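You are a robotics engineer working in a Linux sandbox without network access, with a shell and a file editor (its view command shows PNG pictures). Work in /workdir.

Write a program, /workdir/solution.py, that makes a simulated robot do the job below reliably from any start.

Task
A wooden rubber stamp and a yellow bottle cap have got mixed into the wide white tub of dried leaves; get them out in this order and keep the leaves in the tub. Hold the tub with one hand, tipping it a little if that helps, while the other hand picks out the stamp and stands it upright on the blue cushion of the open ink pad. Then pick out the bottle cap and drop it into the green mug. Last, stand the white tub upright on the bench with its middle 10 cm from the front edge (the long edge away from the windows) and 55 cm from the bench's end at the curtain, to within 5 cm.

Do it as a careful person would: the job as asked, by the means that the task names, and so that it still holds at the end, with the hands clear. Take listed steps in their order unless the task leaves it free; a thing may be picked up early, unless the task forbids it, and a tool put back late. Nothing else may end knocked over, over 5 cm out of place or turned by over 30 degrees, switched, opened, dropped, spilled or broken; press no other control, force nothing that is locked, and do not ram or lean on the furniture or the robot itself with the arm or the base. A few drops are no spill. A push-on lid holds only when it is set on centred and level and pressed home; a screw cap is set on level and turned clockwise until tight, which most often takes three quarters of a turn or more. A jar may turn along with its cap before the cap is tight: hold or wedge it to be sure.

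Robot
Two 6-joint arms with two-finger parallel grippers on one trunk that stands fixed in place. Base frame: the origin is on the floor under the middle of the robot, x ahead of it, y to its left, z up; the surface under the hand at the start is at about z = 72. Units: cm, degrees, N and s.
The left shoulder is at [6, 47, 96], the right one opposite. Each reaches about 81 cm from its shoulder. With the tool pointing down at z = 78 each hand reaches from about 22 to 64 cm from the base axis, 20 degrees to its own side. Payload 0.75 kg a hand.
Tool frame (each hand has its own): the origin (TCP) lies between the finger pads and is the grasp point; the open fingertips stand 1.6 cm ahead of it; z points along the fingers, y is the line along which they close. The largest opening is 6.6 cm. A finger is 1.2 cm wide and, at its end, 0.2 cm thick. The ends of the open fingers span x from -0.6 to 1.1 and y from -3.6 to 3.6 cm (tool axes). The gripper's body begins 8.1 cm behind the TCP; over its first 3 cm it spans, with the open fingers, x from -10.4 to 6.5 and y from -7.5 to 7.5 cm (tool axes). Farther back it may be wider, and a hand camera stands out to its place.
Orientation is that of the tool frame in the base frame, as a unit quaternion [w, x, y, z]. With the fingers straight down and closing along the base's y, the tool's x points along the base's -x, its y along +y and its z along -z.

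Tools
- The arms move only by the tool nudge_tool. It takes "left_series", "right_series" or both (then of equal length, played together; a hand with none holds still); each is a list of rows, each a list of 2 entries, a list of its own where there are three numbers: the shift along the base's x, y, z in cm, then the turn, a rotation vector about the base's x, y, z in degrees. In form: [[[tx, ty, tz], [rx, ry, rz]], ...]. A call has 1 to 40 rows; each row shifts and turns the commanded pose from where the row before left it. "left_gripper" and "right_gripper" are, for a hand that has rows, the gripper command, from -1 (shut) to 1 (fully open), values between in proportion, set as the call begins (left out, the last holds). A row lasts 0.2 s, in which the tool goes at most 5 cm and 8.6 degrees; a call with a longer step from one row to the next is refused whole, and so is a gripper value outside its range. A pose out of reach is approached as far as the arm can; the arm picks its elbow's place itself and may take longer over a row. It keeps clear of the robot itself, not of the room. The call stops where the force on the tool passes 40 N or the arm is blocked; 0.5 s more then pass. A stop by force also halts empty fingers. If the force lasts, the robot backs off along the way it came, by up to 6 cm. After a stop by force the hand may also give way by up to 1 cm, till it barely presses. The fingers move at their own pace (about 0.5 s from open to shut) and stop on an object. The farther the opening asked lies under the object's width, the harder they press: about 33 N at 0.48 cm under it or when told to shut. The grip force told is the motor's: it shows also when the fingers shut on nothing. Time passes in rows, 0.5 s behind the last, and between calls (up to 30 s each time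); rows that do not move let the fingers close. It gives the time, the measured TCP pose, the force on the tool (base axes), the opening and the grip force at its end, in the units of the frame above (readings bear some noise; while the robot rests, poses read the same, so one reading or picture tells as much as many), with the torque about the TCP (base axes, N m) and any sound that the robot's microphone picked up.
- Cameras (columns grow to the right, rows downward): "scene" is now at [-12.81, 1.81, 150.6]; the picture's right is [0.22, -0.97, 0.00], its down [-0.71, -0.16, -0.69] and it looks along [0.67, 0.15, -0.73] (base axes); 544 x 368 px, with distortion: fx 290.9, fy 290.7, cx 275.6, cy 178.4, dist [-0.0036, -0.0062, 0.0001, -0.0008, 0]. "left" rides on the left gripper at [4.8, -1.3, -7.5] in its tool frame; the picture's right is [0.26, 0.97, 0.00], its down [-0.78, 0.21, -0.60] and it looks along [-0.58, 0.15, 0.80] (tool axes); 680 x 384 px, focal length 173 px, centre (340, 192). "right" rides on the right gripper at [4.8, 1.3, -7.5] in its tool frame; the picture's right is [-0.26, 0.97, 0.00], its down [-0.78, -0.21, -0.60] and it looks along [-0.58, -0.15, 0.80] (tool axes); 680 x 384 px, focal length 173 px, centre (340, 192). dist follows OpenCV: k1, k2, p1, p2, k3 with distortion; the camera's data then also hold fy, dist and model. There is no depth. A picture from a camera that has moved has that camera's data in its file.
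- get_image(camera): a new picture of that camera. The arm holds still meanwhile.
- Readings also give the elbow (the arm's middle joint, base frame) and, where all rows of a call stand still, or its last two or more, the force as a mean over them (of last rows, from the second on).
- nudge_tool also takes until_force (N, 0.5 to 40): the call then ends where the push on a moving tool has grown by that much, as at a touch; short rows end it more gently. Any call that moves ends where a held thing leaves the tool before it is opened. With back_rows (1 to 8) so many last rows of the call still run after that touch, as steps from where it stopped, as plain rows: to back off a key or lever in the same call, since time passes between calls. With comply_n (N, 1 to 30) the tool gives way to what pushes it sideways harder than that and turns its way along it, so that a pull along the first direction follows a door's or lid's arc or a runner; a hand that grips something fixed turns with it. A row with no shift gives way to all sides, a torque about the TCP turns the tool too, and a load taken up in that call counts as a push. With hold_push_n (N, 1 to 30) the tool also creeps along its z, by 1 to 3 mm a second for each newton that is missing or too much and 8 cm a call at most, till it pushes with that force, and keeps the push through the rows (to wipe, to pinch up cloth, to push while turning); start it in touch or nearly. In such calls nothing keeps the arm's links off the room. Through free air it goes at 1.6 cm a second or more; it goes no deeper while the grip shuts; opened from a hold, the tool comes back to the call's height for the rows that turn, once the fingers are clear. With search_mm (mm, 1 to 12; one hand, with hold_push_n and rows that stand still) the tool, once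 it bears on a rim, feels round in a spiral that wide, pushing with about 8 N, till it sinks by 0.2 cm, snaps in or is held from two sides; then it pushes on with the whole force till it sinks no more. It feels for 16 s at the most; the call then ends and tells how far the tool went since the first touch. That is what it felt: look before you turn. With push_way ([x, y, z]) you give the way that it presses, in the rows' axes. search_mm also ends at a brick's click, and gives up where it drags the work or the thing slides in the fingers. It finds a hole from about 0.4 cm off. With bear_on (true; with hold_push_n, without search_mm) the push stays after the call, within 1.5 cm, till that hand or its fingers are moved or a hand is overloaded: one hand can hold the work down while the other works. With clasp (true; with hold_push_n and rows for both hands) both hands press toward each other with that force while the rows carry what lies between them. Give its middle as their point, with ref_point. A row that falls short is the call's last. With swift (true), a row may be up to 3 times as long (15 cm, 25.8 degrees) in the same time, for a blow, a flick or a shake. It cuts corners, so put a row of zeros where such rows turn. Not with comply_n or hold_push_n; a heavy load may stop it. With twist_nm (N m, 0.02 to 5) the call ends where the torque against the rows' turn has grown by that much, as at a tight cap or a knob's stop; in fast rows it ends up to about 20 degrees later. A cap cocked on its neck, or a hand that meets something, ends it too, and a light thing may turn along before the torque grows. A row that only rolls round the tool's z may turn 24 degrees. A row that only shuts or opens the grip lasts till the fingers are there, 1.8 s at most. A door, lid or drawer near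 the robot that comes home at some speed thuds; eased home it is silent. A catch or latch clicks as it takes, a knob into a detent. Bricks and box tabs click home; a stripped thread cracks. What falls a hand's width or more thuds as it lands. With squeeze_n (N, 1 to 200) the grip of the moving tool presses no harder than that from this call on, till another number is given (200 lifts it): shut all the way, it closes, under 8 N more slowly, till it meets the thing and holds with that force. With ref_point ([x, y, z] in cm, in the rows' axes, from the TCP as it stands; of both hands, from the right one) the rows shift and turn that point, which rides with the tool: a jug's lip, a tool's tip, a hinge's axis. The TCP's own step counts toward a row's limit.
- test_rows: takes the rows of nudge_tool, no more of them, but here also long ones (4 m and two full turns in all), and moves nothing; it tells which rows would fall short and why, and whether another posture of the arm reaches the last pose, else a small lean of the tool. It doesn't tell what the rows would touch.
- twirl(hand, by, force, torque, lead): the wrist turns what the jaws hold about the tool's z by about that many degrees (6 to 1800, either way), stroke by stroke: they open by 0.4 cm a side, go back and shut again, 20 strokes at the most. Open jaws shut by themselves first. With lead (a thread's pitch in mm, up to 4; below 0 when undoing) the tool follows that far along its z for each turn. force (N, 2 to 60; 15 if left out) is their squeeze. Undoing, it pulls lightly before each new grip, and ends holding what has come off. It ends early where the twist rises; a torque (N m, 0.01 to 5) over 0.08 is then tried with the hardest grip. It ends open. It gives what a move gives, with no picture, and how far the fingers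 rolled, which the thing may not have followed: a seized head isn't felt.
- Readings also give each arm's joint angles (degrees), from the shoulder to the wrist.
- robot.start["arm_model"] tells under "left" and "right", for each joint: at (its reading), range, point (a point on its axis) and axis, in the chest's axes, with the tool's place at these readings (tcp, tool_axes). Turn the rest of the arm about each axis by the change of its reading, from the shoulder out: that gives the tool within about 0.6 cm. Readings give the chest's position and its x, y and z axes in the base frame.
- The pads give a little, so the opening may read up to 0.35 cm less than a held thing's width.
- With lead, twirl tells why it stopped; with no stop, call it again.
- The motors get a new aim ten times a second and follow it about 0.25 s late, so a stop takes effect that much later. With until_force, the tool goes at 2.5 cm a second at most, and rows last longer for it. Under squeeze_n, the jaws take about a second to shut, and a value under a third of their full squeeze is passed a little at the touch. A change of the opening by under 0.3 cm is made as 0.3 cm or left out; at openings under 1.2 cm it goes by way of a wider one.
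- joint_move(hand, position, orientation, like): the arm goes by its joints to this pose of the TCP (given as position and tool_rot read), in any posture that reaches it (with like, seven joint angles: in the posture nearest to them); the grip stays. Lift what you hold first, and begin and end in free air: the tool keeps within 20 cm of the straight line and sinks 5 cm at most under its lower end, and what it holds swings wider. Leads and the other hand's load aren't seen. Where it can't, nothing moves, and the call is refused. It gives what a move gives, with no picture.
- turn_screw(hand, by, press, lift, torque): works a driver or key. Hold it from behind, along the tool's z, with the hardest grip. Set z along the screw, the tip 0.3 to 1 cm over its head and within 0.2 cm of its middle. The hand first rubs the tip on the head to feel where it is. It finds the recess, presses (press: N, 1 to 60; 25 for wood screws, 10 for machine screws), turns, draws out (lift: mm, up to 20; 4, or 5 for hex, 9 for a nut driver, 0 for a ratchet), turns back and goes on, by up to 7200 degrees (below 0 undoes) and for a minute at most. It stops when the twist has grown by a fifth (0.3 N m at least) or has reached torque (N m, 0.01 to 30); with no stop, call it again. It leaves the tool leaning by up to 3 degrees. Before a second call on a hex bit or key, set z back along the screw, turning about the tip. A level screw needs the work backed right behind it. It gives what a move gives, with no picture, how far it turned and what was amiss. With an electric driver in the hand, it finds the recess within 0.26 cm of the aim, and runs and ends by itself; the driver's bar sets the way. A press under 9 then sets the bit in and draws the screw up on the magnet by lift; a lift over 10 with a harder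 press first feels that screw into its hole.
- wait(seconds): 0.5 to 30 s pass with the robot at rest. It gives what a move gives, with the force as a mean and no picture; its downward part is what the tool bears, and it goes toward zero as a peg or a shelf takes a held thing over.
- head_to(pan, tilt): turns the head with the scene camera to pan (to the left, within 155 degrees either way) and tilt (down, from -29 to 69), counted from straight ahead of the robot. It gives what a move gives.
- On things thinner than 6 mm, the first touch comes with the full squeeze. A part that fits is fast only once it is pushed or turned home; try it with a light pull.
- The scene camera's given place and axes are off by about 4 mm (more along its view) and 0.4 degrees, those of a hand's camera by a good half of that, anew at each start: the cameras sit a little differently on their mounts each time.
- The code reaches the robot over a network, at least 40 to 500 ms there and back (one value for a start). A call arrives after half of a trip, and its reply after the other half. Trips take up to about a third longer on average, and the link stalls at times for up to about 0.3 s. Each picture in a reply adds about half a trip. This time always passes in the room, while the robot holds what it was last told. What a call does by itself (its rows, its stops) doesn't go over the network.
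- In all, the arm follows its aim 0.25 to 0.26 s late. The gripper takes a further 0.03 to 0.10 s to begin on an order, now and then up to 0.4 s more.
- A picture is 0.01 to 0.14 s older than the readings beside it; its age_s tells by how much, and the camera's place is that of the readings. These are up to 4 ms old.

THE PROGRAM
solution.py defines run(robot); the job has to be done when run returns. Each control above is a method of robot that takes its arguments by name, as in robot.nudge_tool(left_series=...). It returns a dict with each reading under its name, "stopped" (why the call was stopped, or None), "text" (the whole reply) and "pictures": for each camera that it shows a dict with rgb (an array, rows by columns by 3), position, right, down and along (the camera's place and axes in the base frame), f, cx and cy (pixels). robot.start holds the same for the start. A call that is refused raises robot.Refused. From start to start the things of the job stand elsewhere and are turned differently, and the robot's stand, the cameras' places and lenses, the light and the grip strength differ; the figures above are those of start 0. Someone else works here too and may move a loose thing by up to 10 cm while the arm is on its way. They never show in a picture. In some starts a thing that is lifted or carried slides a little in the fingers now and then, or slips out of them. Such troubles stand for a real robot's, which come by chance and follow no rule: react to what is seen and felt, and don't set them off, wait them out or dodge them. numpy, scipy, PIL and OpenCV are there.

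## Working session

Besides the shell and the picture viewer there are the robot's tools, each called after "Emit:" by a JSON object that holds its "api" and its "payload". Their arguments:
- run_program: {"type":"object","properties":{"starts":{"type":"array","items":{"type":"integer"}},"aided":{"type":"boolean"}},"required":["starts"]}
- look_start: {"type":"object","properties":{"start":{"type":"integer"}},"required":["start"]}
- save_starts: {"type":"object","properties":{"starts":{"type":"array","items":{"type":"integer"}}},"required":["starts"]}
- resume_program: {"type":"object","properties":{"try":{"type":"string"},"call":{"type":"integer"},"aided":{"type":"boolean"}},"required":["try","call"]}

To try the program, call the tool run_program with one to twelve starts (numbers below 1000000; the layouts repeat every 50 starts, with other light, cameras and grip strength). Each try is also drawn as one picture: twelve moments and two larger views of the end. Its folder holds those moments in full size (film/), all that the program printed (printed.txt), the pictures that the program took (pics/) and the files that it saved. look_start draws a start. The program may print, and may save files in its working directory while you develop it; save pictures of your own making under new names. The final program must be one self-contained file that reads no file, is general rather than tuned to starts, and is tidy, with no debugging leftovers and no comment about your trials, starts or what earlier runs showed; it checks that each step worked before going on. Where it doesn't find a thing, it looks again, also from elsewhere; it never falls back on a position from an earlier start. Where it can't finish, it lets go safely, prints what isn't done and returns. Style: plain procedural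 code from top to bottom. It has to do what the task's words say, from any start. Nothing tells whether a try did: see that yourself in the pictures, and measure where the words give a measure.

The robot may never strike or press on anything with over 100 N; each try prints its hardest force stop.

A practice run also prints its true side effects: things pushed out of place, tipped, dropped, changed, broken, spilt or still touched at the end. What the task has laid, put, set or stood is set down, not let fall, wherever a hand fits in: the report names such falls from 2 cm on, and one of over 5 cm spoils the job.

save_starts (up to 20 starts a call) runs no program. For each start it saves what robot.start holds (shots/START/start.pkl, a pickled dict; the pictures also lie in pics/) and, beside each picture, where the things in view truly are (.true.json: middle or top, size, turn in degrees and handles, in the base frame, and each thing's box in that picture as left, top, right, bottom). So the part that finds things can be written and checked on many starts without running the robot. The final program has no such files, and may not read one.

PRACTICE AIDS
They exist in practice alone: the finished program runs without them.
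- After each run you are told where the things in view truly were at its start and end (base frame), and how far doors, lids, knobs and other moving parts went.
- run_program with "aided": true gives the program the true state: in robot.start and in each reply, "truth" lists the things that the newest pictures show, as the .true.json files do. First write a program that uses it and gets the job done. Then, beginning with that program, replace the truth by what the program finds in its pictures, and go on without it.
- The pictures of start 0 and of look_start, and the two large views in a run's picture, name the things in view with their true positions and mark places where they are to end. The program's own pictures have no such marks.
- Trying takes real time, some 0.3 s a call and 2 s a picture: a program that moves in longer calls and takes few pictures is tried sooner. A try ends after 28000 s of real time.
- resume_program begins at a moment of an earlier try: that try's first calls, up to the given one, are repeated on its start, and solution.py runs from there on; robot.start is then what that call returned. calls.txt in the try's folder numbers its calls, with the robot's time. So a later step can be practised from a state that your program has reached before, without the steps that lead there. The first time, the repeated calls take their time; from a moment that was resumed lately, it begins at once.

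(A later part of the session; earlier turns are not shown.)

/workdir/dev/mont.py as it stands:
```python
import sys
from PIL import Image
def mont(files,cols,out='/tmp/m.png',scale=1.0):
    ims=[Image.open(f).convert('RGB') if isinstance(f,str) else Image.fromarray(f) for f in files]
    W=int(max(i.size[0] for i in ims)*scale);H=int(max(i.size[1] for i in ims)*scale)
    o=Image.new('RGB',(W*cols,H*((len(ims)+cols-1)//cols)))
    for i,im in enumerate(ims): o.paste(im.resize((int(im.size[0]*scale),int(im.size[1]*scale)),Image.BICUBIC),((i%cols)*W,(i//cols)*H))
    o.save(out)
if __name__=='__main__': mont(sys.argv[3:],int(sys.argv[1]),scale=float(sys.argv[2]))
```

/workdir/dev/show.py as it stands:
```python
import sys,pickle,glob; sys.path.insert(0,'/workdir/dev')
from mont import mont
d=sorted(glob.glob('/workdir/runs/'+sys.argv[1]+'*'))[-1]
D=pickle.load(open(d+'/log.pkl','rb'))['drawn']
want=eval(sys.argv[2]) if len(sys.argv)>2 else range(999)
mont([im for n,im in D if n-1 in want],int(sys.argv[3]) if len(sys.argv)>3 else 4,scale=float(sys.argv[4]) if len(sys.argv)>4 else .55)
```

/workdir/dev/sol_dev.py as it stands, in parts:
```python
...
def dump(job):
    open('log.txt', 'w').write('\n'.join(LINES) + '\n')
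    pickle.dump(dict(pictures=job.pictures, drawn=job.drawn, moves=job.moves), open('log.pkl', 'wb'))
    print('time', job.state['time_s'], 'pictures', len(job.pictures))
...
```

View /workdir/runs/009_start0/film.png

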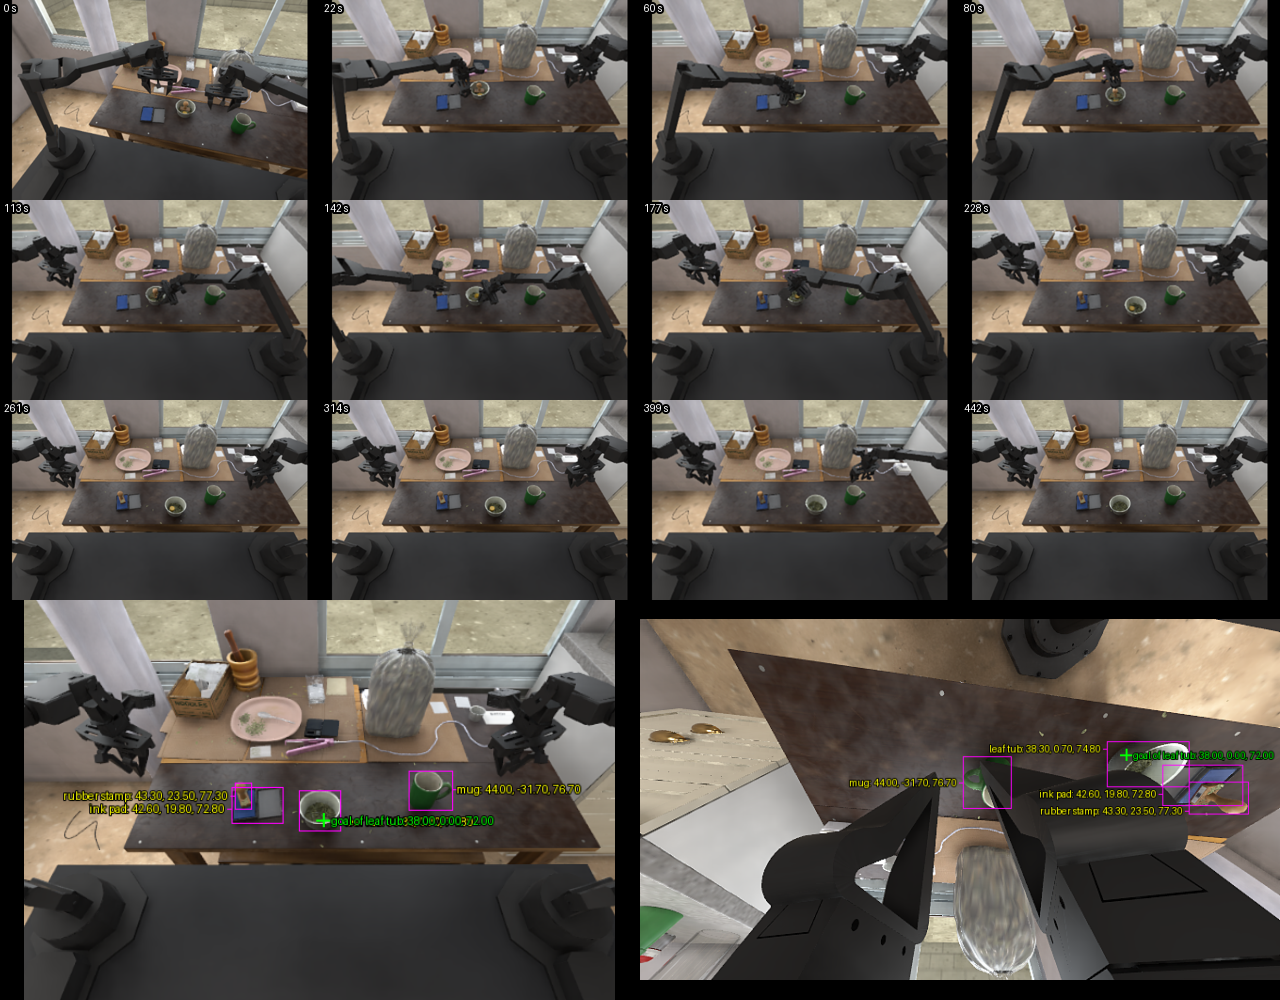

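```bash
cd /workdir && python dev/show.py 009 "[2,14,15,16,17,18,19,20,22,29,39,40,41,42,43,44,45,48]" 3 0.66; grep "learn" runs/009_start0/log.txt | cut -c1-140 | awk 'NR%2==1' | head -20
```

```text
 17.6       learn left err [0.39 -0.47 0.40 -2.44 1.82] offs [-0.35 -0.67 1.39 1.59 -3.11 -2.03]
 44.5       learn left err [0.06 -0.23 0.11 -0.09 -0.06] offs [-0.41 -0.63 1.21 1.67 -3.14 -2.27]
 54.9       learn left err [-0.24 0.14 0.06 0.23 -0.02] offs [-0.47 -0.68 1.18 1.77 -2.89 -2.60]
102.7       learn right err [0.70 0.83 0.20 -3.07 0.81] offs [0.60 0.67 -1.47 -2.33 -0.66 -1.03]
114.3       learn right err [0.38 -0.15 -0.03 -0.18 -0.13] offs [0.32 0.75 -1.53 -2.00 -0.65 -1.27]
124.5       learn left err [0.08 0.24 -0.03 -0.49 0.24] offs [-0.72 -0.80 0.97 2.83 -3.37 -2.39]
146.6       learn left err [-0.32 0.88 0.62 0.91 -0.02] offs [-0.58 -0.77 0.85 4.38 -2.47 5.28]
177.0       learn right err [-0.11 0.13 -0.17 0.71 0.74] offs [0.19 0.93 -1.83 -1.23 0.00 -3.01]
200.6       learn right err [-0.01 -0.02 0.02 -0.10 -0.42] offs [0.20 0.88 -1.81 -1.22 -0.10 -2.98]
235.5       learn right err [0.48 0.42 -0.14 -0.44 -0.69] offs [-0.08 1.02 -1.82 -1.11 -0.34 -2.73]
290.8       learn right err [0.00 -0.04 -0.05 0.02 -0.10] offs [-0.10 1.02 -1.75 -1.09 -0.49 -3.03]
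331.4       learn left err [0.49 -0.44 0.72 4.00 2.67] offs [-0.07 -1.50 0.70 -0.61 -2.99 2.38]
341.6       learn left err [-0.94 0.14 -0.22 1.10 1.79] offs [-0.36 -0.91 1.06 -0.06 -2.84 -0.94]
355.2       learn right err [0.14 -0.17 0.09 0.99 0.20] offs [0.10 0.43 -1.24 -3.36 0.25 -0.49]
389.2       learn right err [0.03 -0.12 0.01 2.15 0.04] offs [0.17 0.53 -1.28 -3.04 0.57 -0.34]
416.7       learn right err [0.01 -0.07 0.00 0.22 0.05] offs [0.04 0.52 -1.11 -1.75 0.30 0.78]
```

View /tmp/m.png

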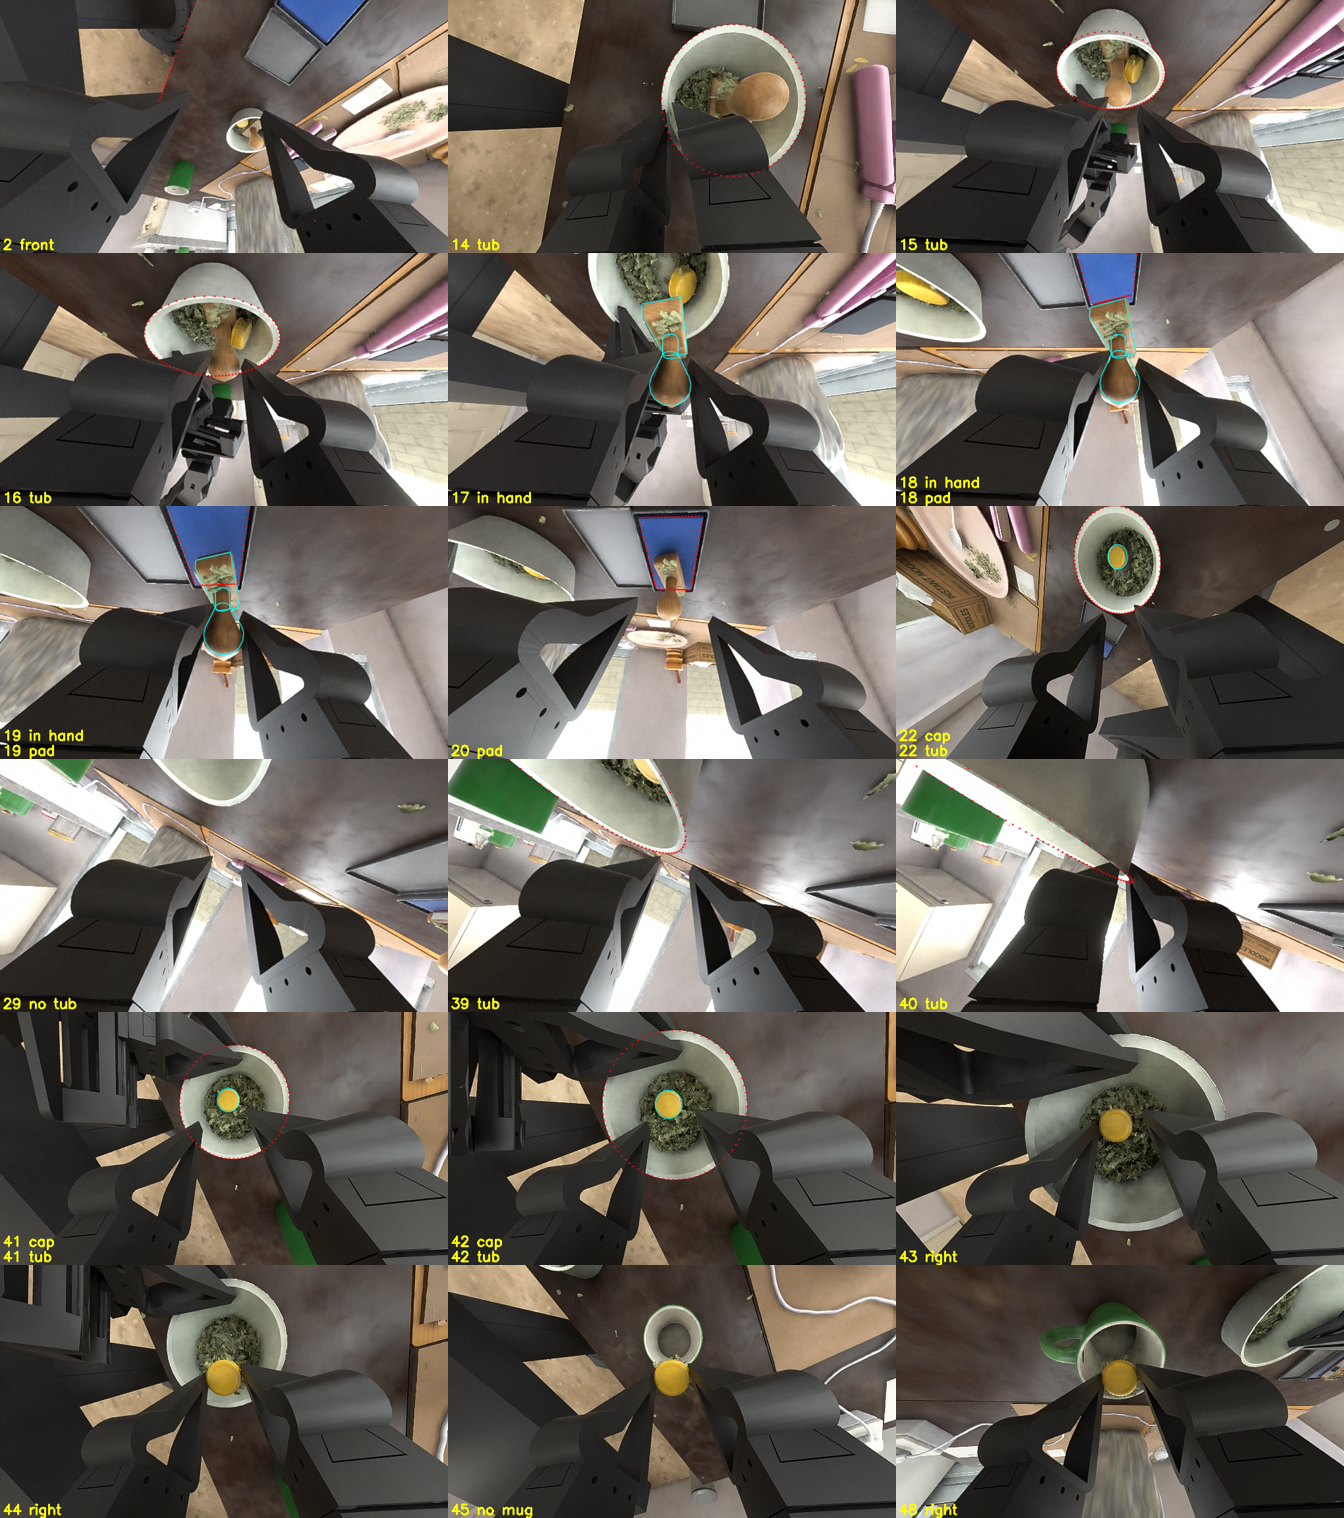

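```bash
cd /workdir && python dev/show.py 009 "[5,6,7,8,9,11]" 2 1; sed -n 1,200p runs/009_start0/calls.txt | sed -n 22,42p | cut -c1-200
```

```text
22 48.2 s nudge_tool
23 49.6 s nudge_tool
24 49.9 s get_image
25 52.2 s nudge_tool
26 53.5 s nudge_tool
27 54.9 s nudge_tool
28 55.2 s get_image
29 57.1 s nudge_tool
30 58.3 s nudge_tool
31 60.4 s nudge_tool
32 60.7 s get_image
33 62.7 s nudge_tool
34 64.4 s nudge_tool
35 66.2 s nudge_tool
36 68.0 s nudge_tool
37 72.7 s nudge_tool
38 74.0 s nudge_tool
39 74.3 s get_image
40 79.7 s nudge_tool
41 81.0 s nudge_tool
42 81.3 s get_image
```

View /tmp/m.png

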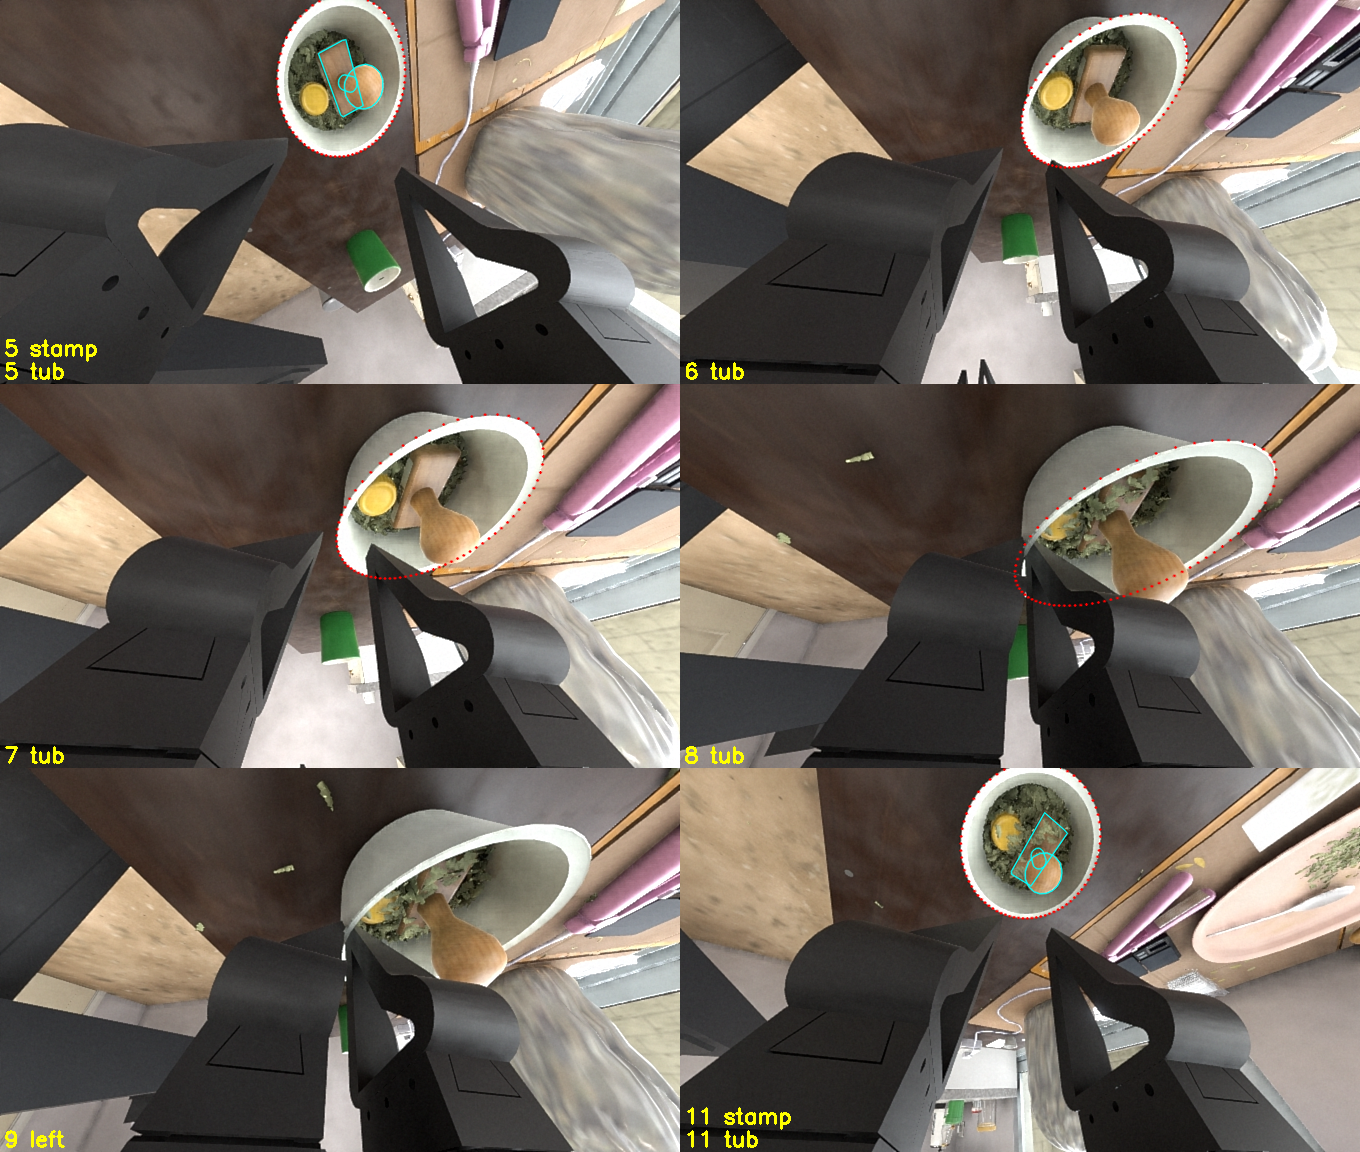

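```bash
cd /workdir && cat > solution.py <<'E'
import pickle
def run(robot):
    P=[robot.get_image(camera='left')['pictures']['left']]
    for w in (1.7,1.35,1.0,0.68,0.36,0.0):
        s=robot.nudge_tool(left_series=[[[0,0,0],[0,0,0]]]*2,left_gripper=w/3.3-1)
        print(w,s['left_width'],s['left_grip_force'],s['left_position'],s['time_s'],s['stopped'])
        P.append(robot.get_image(camera='left')['pictures']['left'])
    pickle.dump(P,open('p.pkl','wb'))
E
cat > dev/showp.py <<'E'
import sys,pickle,glob,cv2; sys.path.insert(0,'/workdir/dev')
from mont import mont
ims=[]
for r in sys.argv[1:]:
    d=sorted(glob.glob('/workdir/runs/'+r+'*'))[-1]
    ims+=[p['rgb'][0:260,240:640] for p in pickle.load(open(d+'/p.pkl','rb'))]
mont(ims,4,scale=.85)
E
```

```text
(no output)
```

Emit:
{"api": "resume_program", "payload": {"try": "009_start0", "call": 26}}

```text
start 0: the program ran to its end; ended at 70 s after 13 calls; force stops 0; side effects: leaf tub is still touched; picture: runs/010_start0/film.png
truly, at the start (base frame, cm): leaf tub middle [49.6, 1.1, 74.8], turned -90.0 degrees; rubber stamp middle [50.6, 1.3, 76.3], turned -89.0 degrees; pad top [42.1, 23.4, 73.4], turned -171.0 degrees; lid middle [47.3, 1.0, 73.0], turned -90.0 degrees; mug middle [44.0, -31.7, 76.7], turned -92.0 degrees; packing bench top [63.5, -11.0, 72.0], turned -90.0 degrees; ink pad middle [42.6, 19.8, 72.8], turned -171.0 degrees
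truly, at the end (base frame, cm): leaf tub middle [49.6, 1.1, 74.8], turned -90.0 degrees; rubber stamp middle [50.7, 1.3, 76.3], turned -89.0 degrees; pad top [42.1, 23.4, 73.4], turned -171.0 degrees; lid middle [47.3, 1.0, 73.0], turned -90.0 degrees; mug middle [44.0, -31.7, 76.7], turned -92.0 degrees; packing bench top [63.5, -11.0, 72.0], turned -90.0 degrees; ink pad middle [42.6, 19.8, 72.8], turned -171.0 degrees; crimping iron jaw middle [65.1, 5.7, 73.5], turned to 16.0 degrees (shut 16.0, open 0.0); mini crimping iron middle [68.2, 3.8, 73.5], turned 93.0 degrees; unsealed tea bag middle [64.9, 21.3, 72.5], its own corners [[67.1, 25.3, 72.6], [61.7, 24.6, 72.6], [62.7, 17.7, 72.5], [68.1, 18.4, 72.5]], 100% lying open; scale lid middle [75.8, -2.7, 73.9], turned to 180.0 degrees (shut 0.0, open 180.0); pocket scale middle [76.4, 3.3, 73.2], turned -96.0 degrees; plastic plate middle [81.5, 21.0, 73.4], turned -90.0 degrees; plastic spoon middle [81.9, 17.6, 73.0], turned 71.0 degrees; leaf sack middle [77.7, -25.7, 90.8], turned -90.0 degrees
truly, parts that move: crimping iron jaw turns from 16 (shut) to 0 (open) degrees: 16 at the start, 16 to 16 on the way, 16 at the end; scale lid turns from 0 (shut) to 180 (open) degrees: 180 at the start, 180 to 180 on the way, 180 at the end
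1.7 1.7 0.1 [44.59, 2.33, 77.21] 55.4 None
1.35 1.41 0.1 [44.58, 2.37, 77.21] 57.1 None
1.0 0.99 0.1 [44.69, 2.28, 77.23] 58.8 None
0.68 0.77 0.0 [44.6, 2.29, 77.22] 60.8 None
0.36 0.38 3.9 [44.58, 2.3, 77.24] 62.7 None
0.0 0.38 3.6 [44.59, 2.26, 77.21] 69.3 None
```

```bash
cd /workdir && python dev/showp.py 010
```

```text
(no output)
```

View /tmp/m.png

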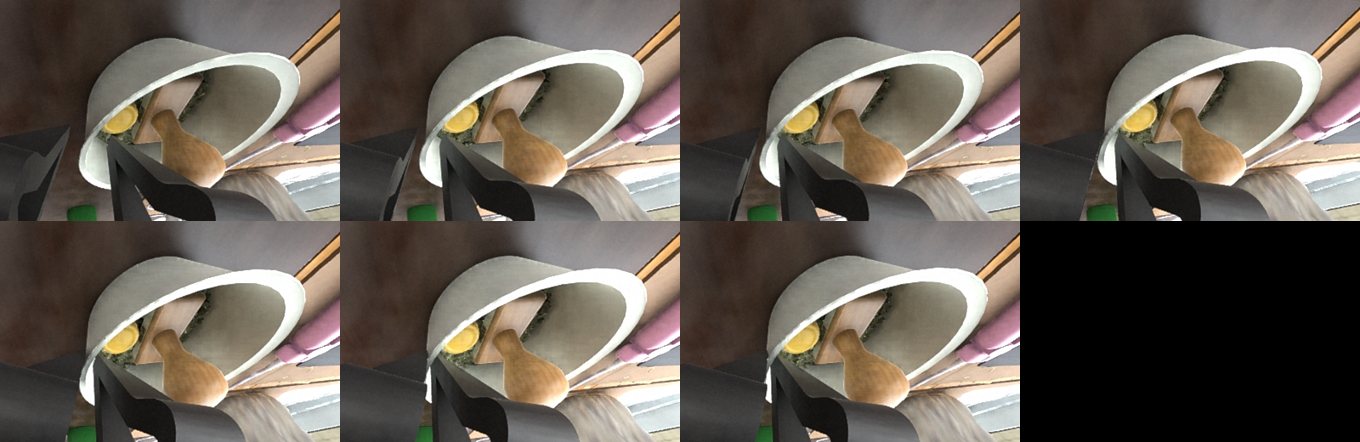

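```bash
cd /workdir && cat > solution.py <<'E'
import pickle
def run(robot):
    P=[robot.get_image(camera='left')['pictures']['left']]
    Z=[[[0,0,0],[0,0,0]]]
    for n in (4,10,20,200):
        s=robot.nudge_tool(left_series=Z*2,left_gripper=-1,squeeze_n=n)
        print(n,s['left_width'],s['left_grip_force'],s['left_position'],s['time_s'],s['stopped'],s['text'][:100].replace('\n',' '))
        P.append(robot.get_image(camera='left')['pictures']['left'])
    s=robot.nudge_tool(left_series=[[[0,0,.5],[0,0,0]]]*6); print(s['left_width'],s['left_grip_force'])
    P.append(robot.get_image(camera='left')['pictures']['left'])
    s=robot.nudge_tool(left_series=[[[0,0,-.5],[0,0,0]]]*6)
    P.append(robot.get_image(camera='left')['pictures']['left'])
    s=robot.nudge_tool(left_series=Z*2,left_gripper=-.15)
    P.append(robot.get_image(camera='left')['pictures']['left'])
    pickle.dump(P,open('p.pkl','wb'))
E
```

```text
(no output)
```

Emit:
{"api": "resume_program", "payload": {"try": "009_start0", "call": 26}}

```text
start 0: the program ran to its end; ended at 70 s after 15 calls; force stops 0; side effects: none; picture: runs/011_start0/film.png
truly, at the start (base frame, cm): leaf tub middle [49.6, 1.1, 74.8], turned -90.0 degrees; rubber stamp middle [50.6, 1.3, 76.3], turned -89.0 degrees; pad top [42.1, 23.4, 73.4], turned -171.0 degrees; lid middle [47.3, 1.0, 73.0], turned -90.0 degrees; mug middle [44.0, -31.7, 76.7], turned -92.0 degrees; packing bench top [63.5, -11.0, 72.0], turned -90.0 degrees; ink pad middle [42.6, 19.8, 72.8], turned -171.0 degrees
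truly, at the end (base frame, cm): leaf tub middle [49.6, 1.0, 74.8], turned -90.0 degrees; rubber stamp middle [50.6, 1.3, 76.3], turned -88.0 degrees; pad top [42.1, 23.4, 73.4], turned -171.0 degrees; lid middle [47.2, 0.9, 73.1], turned -89.0 degrees; mug middle [44.0, -31.7, 76.7], turned -92.0 degrees; packing bench top [63.5, -11.0, 72.0], turned -90.0 degrees; ink pad middle [42.6, 19.8, 72.8], turned -171.0 degrees; crimping iron jaw middle [65.1, 5.7, 73.5], turned to 16.0 degrees (shut 16.0, open 0.0); mini crimping iron middle [68.2, 3.8, 73.5], turned 93.0 degrees; unsealed tea bag middle [64.9, 21.3, 72.5], its own corners [[67.1, 25.3, 72.6], [61.7, 24.6, 72.6], [62.7, 17.7, 72.5], [68.1, 18.4, 72.5]], 100% lying open; scale lid middle [75.8, -2.7, 73.9], turned to 180.0 degrees (shut 0.0, open 180.0); pocket scale middle [76.4, 3.3, 73.2], turned -96.0 degrees; plastic plate middle [81.5, 21.0, 73.4], turned -90.0 degrees; plastic spoon middle [81.9, 17.6, 73.0], turned 71.0 degrees; leaf sack middle [77.7, -25.7, 90.8], turned -90.0 degrees
truly, parts that move: crimping iron jaw turns from 16 (shut) to 0 (open) degrees: 16 at the start, 16 to 16 on the way, 16 at the end; crimping iron switch slides from 0 (shut) to 7 (open) mm: 7 at the start, 7 to 7 on the way, 7 at the end; scale lid turns from 0 (shut) to 180 (open) degrees: 180 at the start, 180 to 180 on the way, 180 at the end
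4 0.34 4.9 [44.71, 2.29, 77.24] 57.1 None time_s: 57.1 left_position: [44.71, 2.29, 77.24] left_tool_rot: [0.17, 0.79, 0.585, -0.074] left_for
10 0.3 9.1 [44.68, 2.26, 77.25] 58.8 None time_s: 58.8 left_position: [44.68, 2.26, 77.25] left_tool_rot: [0.171, 0.789, 0.586, -0.075] left_f
20 0.29 18.8 [44.68, 2.26, 77.24] 60.5 None time_s: 60.5 left_position: [44.68, 2.26, 77.24] left_tool_rot: [0.17, 0.79, 0.584, -0.075] left_for
200 0.26 33.1 [44.72, 2.21, 77.26] 62.4 None time_s: 62.4 left_position: [44.72, 2.21, 77.26] left_tool_rot: [0.172, 0.789, 0.584, -0.075] left_f
0.26 32.7
```

```bash
cd /workdir && python dev/showp.py 011
```

```text
(no output)
```

View /tmp/m.png

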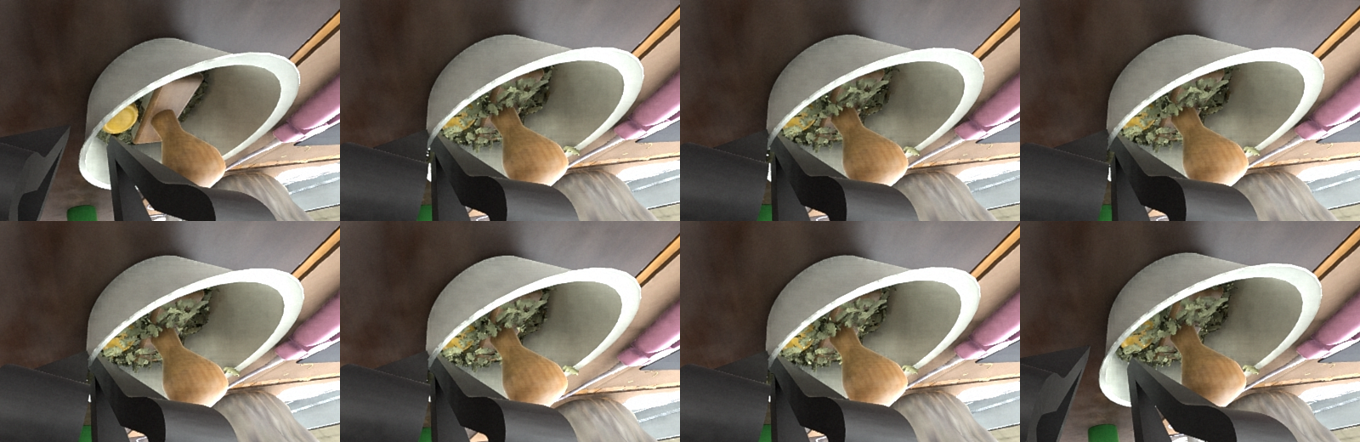

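```bash
cd /workdir && cat > solution.py <<'E'
import pickle
def run(robot):
    P=[]
    Z=[[[0,0,0],[0,0,0]]]
    for w,n,pic in ((1.35,None,0),(1.0,None,0),(.68,None,1),(.36,None,1),(0,12,1),(0,25,1),(.5,None,1),(.9,None,1),(2.8,None,1)):
        s=robot.nudge_tool(left_series=Z*2,left_gripper=w/3.3-1,**({'squeeze_n':n} if n else {}))
        print(w,n,s['left_width'],s['left_grip_force'],s['time_s'],s['stopped'],s['text'].split('head pan')[-1][25:].replace('\n',' '))
        if pic: P.append(robot.get_image(camera='left')['pictures']['left'])
    pickle.dump(P,open('p.pkl','wb'))
E
```

```text
(no output)
```

Emit:
{"api": "resume_program", "payload": {"try": "009_start0", "call": 26}}

```text
start 0: the program ran to its end; ended at 71 s after 16 calls; force stops 0; side effects: none; picture: runs/012_start0/film.png
truly, at the start (base frame, cm): leaf tub middle [49.6, 1.1, 74.8], turned -90.0 degrees; rubber stamp middle [50.6, 1.3, 76.3], turned -89.0 degrees; pad top [42.1, 23.4, 73.4], turned -171.0 degrees; lid middle [47.3, 1.0, 73.0], turned -90.0 degrees; mug middle [44.0, -31.7, 76.7], turned -92.0 degrees; packing bench top [63.5, -11.0, 72.0], turned -90.0 degrees; ink pad middle [42.6, 19.8, 72.8], turned -171.0 degrees
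truly, at the end (base frame, cm): leaf tub middle [49.6, 1.0, 74.8], turned -90.0 degrees; rubber stamp middle [50.6, 1.5, 76.3], turned -88.0 degrees; pad top [42.1, 23.4, 73.4], turned -171.0 degrees; lid middle [47.2, 1.0, 73.0], turned -88.0 degrees; mug middle [44.0, -31.7, 76.7], turned -92.0 degrees; packing bench top [63.5, -11.0, 72.0], turned -90.0 degrees; ink pad middle [42.6, 19.8, 72.8], turned -171.0 degrees; crimping iron jaw middle [65.1, 5.7, 73.5], turned to 16.0 degrees (shut 16.0, open 0.0); mini crimping iron middle [68.2, 3.8, 73.5], turned 93.0 degrees; unsealed tea bag middle [64.9, 21.3, 72.5], its own corners [[67.1, 25.3, 72.6], [61.7, 24.6, 72.6], [62.7, 17.7, 72.5], [68.1, 18.4, 72.5]], 100% lying open; scale lid middle [75.8, -2.7, 73.9], turned to 180.0 degrees (shut 0.0, open 180.0); pocket scale middle [76.4, 3.3, 73.2], turned -96.0 degrees; plastic plate middle [81.5, 21.0, 73.4], turned -90.0 degrees; plastic spoon middle [81.9, 17.6, 73.0], turned 71.0 degrees; leaf sack middle [77.7, -25.7, 90.8], turned -90.0 degrees
truly, parts that move: crimping iron jaw turns from 16 (shut) to 0 (open) degrees: 16 at the start, 16 to 16 on the way, 16 at the end; crimping iron switch slides from 0 (shut) to 7 (open) mm: 7 at the start, 7 to 7 on the way, 7 at the end; scale lid turns from 0 (shut) to 180 (open) degrees: 180 at the start, 180 to 180 on the way, 180 at the end
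1.35 None 1.41 0.1 54.7 None 
1.0 None 0.99 0.1 55.9 None 
0.68 None 0.58 0.1 57.4 None 
0.36 None 0.38 1.9 59.2 None 
0 12 0.3 13.2 61.1 None 
0 25 0.26 33.1 62.9 None 
0.5 None 0.51 0.0 65.1 None 
0.9 None 0.82 0.0 67.2 None 
2.8 None 2.82 0.0 70.1 None
```

```bash
cd /workdir && python dev/showp.py 012
```

```text
(no output)
```

View /tmp/m.png

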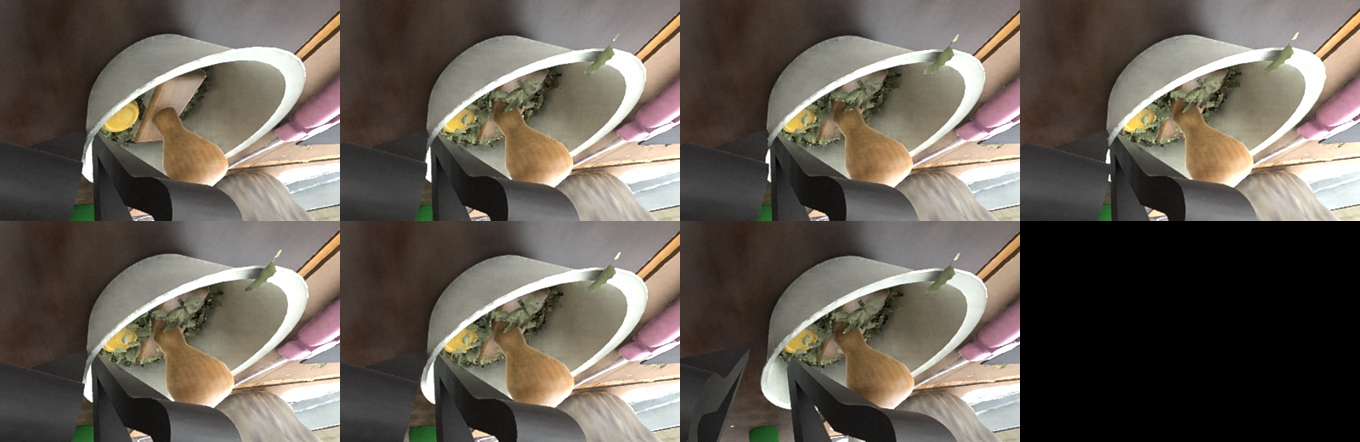

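```bash
cd /workdir && cat > solution.py <<'E'
import pickle
def run(robot):
    P=[]
    Z=[[[0,0,0],[0,0,0]]]
    s=robot.nudge_tool(left_series=Z*2,left_gripper=1.3/3.3-1)
    for k in range(4):
        s=robot.nudge_tool(left_series=[[[-.03,0.007,0],[0,0,0]]]*15)
        print(s['left_position'])
        P.append(robot.get_image(camera='left')['pictures']['left'])
    s=robot.nudge_tool(left_series=[[[.06,-0.014,0],[0,0,0]]]*12); print(s['left_position'])
    for w,n in ((0,200),(2.8,200),(0,200),(2.8,200)):
        s=robot.nudge_tool(left_series=Z*2,left_gripper=w/3.3-1,**({'squeeze_n':n} if n else {}))
        print(w,n,s['left_width'],s['left_grip_force'],s['time_s'])
        P.append(robot.get_image(camera='left')['pictures']['left'])
    pickle.dump(P,open('p.pkl','wb'))
E
python - <<'E'
import sys,pickle,cv2,numpy as np; sys.path.insert(0,'/workdir/dev')
from mont import mont
P=pickle.load(open('/workdir/runs/009_start0/log.pkl','rb'))['pictures']
mont([P[i]['rgb'][0:280,170:570] for i in (12,13,14,15,23,24,25,26,28,51,52,53)],4,out='/tmp/m2.png',scale=.85)
E
```

```text
(no output)
```

Emit:
{"api": "resume_program", "payload": {"try": "009_start0", "call": 26}}

```text
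start 0: the program ran to its end; ended at 85 s after 18 calls; force stops 0; side effects: none; picture: runs/013_start0/film.png
truly, at the start (base frame, cm): leaf tub middle [49.6, 1.1, 74.8], turned -90.0 degrees; rubber stamp middle [50.6, 1.3, 76.3], turned -89.0 degrees; pad top [42.1, 23.4, 73.4], turned -171.0 degrees; lid middle [47.3, 1.0, 73.0], turned -90.0 degrees; mug middle [44.0, -31.7, 76.7], turned -92.0 degrees; packing bench top [63.5, -11.0, 72.0], turned -90.0 degrees; ink pad middle [42.6, 19.8, 72.8], turned -171.0 degrees
truly, at the end (base frame, cm): leaf tub middle [47.8, 1.7, 74.8], turned -89.0 degrees; rubber stamp middle [48.8, 1.9, 76.3], turned -87.0 degrees; pad top [42.1, 23.4, 73.4], turned -171.0 degrees; lid middle [45.4, 1.6, 73.1], turned -87.0 degrees; mug middle [44.0, -31.7, 76.7], turned -92.0 degrees; packing bench top [63.5, -11.0, 72.0], turned -90.0 degrees; ink pad middle [42.6, 19.8, 72.8], turned -171.0 degrees; crimping iron jaw middle [65.1, 5.7, 73.5], turned to 16.0 degrees (shut 16.0, open 0.0); mini crimping iron middle [68.2, 3.8, 73.5], turned 93.0 degrees; unsealed tea bag middle [64.9, 21.3, 72.5], its own corners [[67.1, 25.3, 72.6], [61.7, 24.6, 72.6], [62.7, 17.7, 72.5], [68.1, 18.4, 72.5]], 100% lying open; scale lid middle [75.8, -2.7, 73.9], turned to 180.0 degrees (shut 0.0, open 180.0); pocket scale middle [76.4, 3.3, 73.2], turned -96.0 degrees; plastic plate middle [81.5, 21.0, 73.4], turned -90.0 degrees; plastic spoon middle [81.9, 17.6, 73.0], turned 71.0 degrees
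truly, parts that move: crimping iron jaw turns from 16 (shut) to 0 (open) degrees: 16 at the start, 16 to 16 on the way, 16 at the end; crimping iron switch slides from 0 (shut) to 7 (open) mm: 7 at the start, 7 to 7 on the way, 7 at the end; scale lid turns from 0 (shut) to 180 (open) degrees: 180 at the start, 180 to 180 on the way, 180 at the end
[44.24, 2.65, 76.59]
[43.57, 2.95, 75.88]
[42.91, 3.24, 75.22]
[42.49, 3.4, 75.1]
[42.97, 3.04, 75.8]
0 200 0.19 32.9 76.8
2.8 200 2.8 0.0 79.6
0 200 0.18 33.1 81.6
2.8 200 2.78 0.0 84.0
```

```bash
cd /workdir && python dev/showp.py 013 && python -c "
import sys; sys.path.insert(0,'dev')
from PIL import Image
a,b=Image.open('/tmp/m.png'),Image.open('/tmp/m2.png'); o=Image.new('RGB',(a.size[0],a.size[1]+b.size[1])); o.paste(a); o.paste(b,(0,a.size[1])); o.save('/tmp/m.png')"
```

```text
(no output)
```

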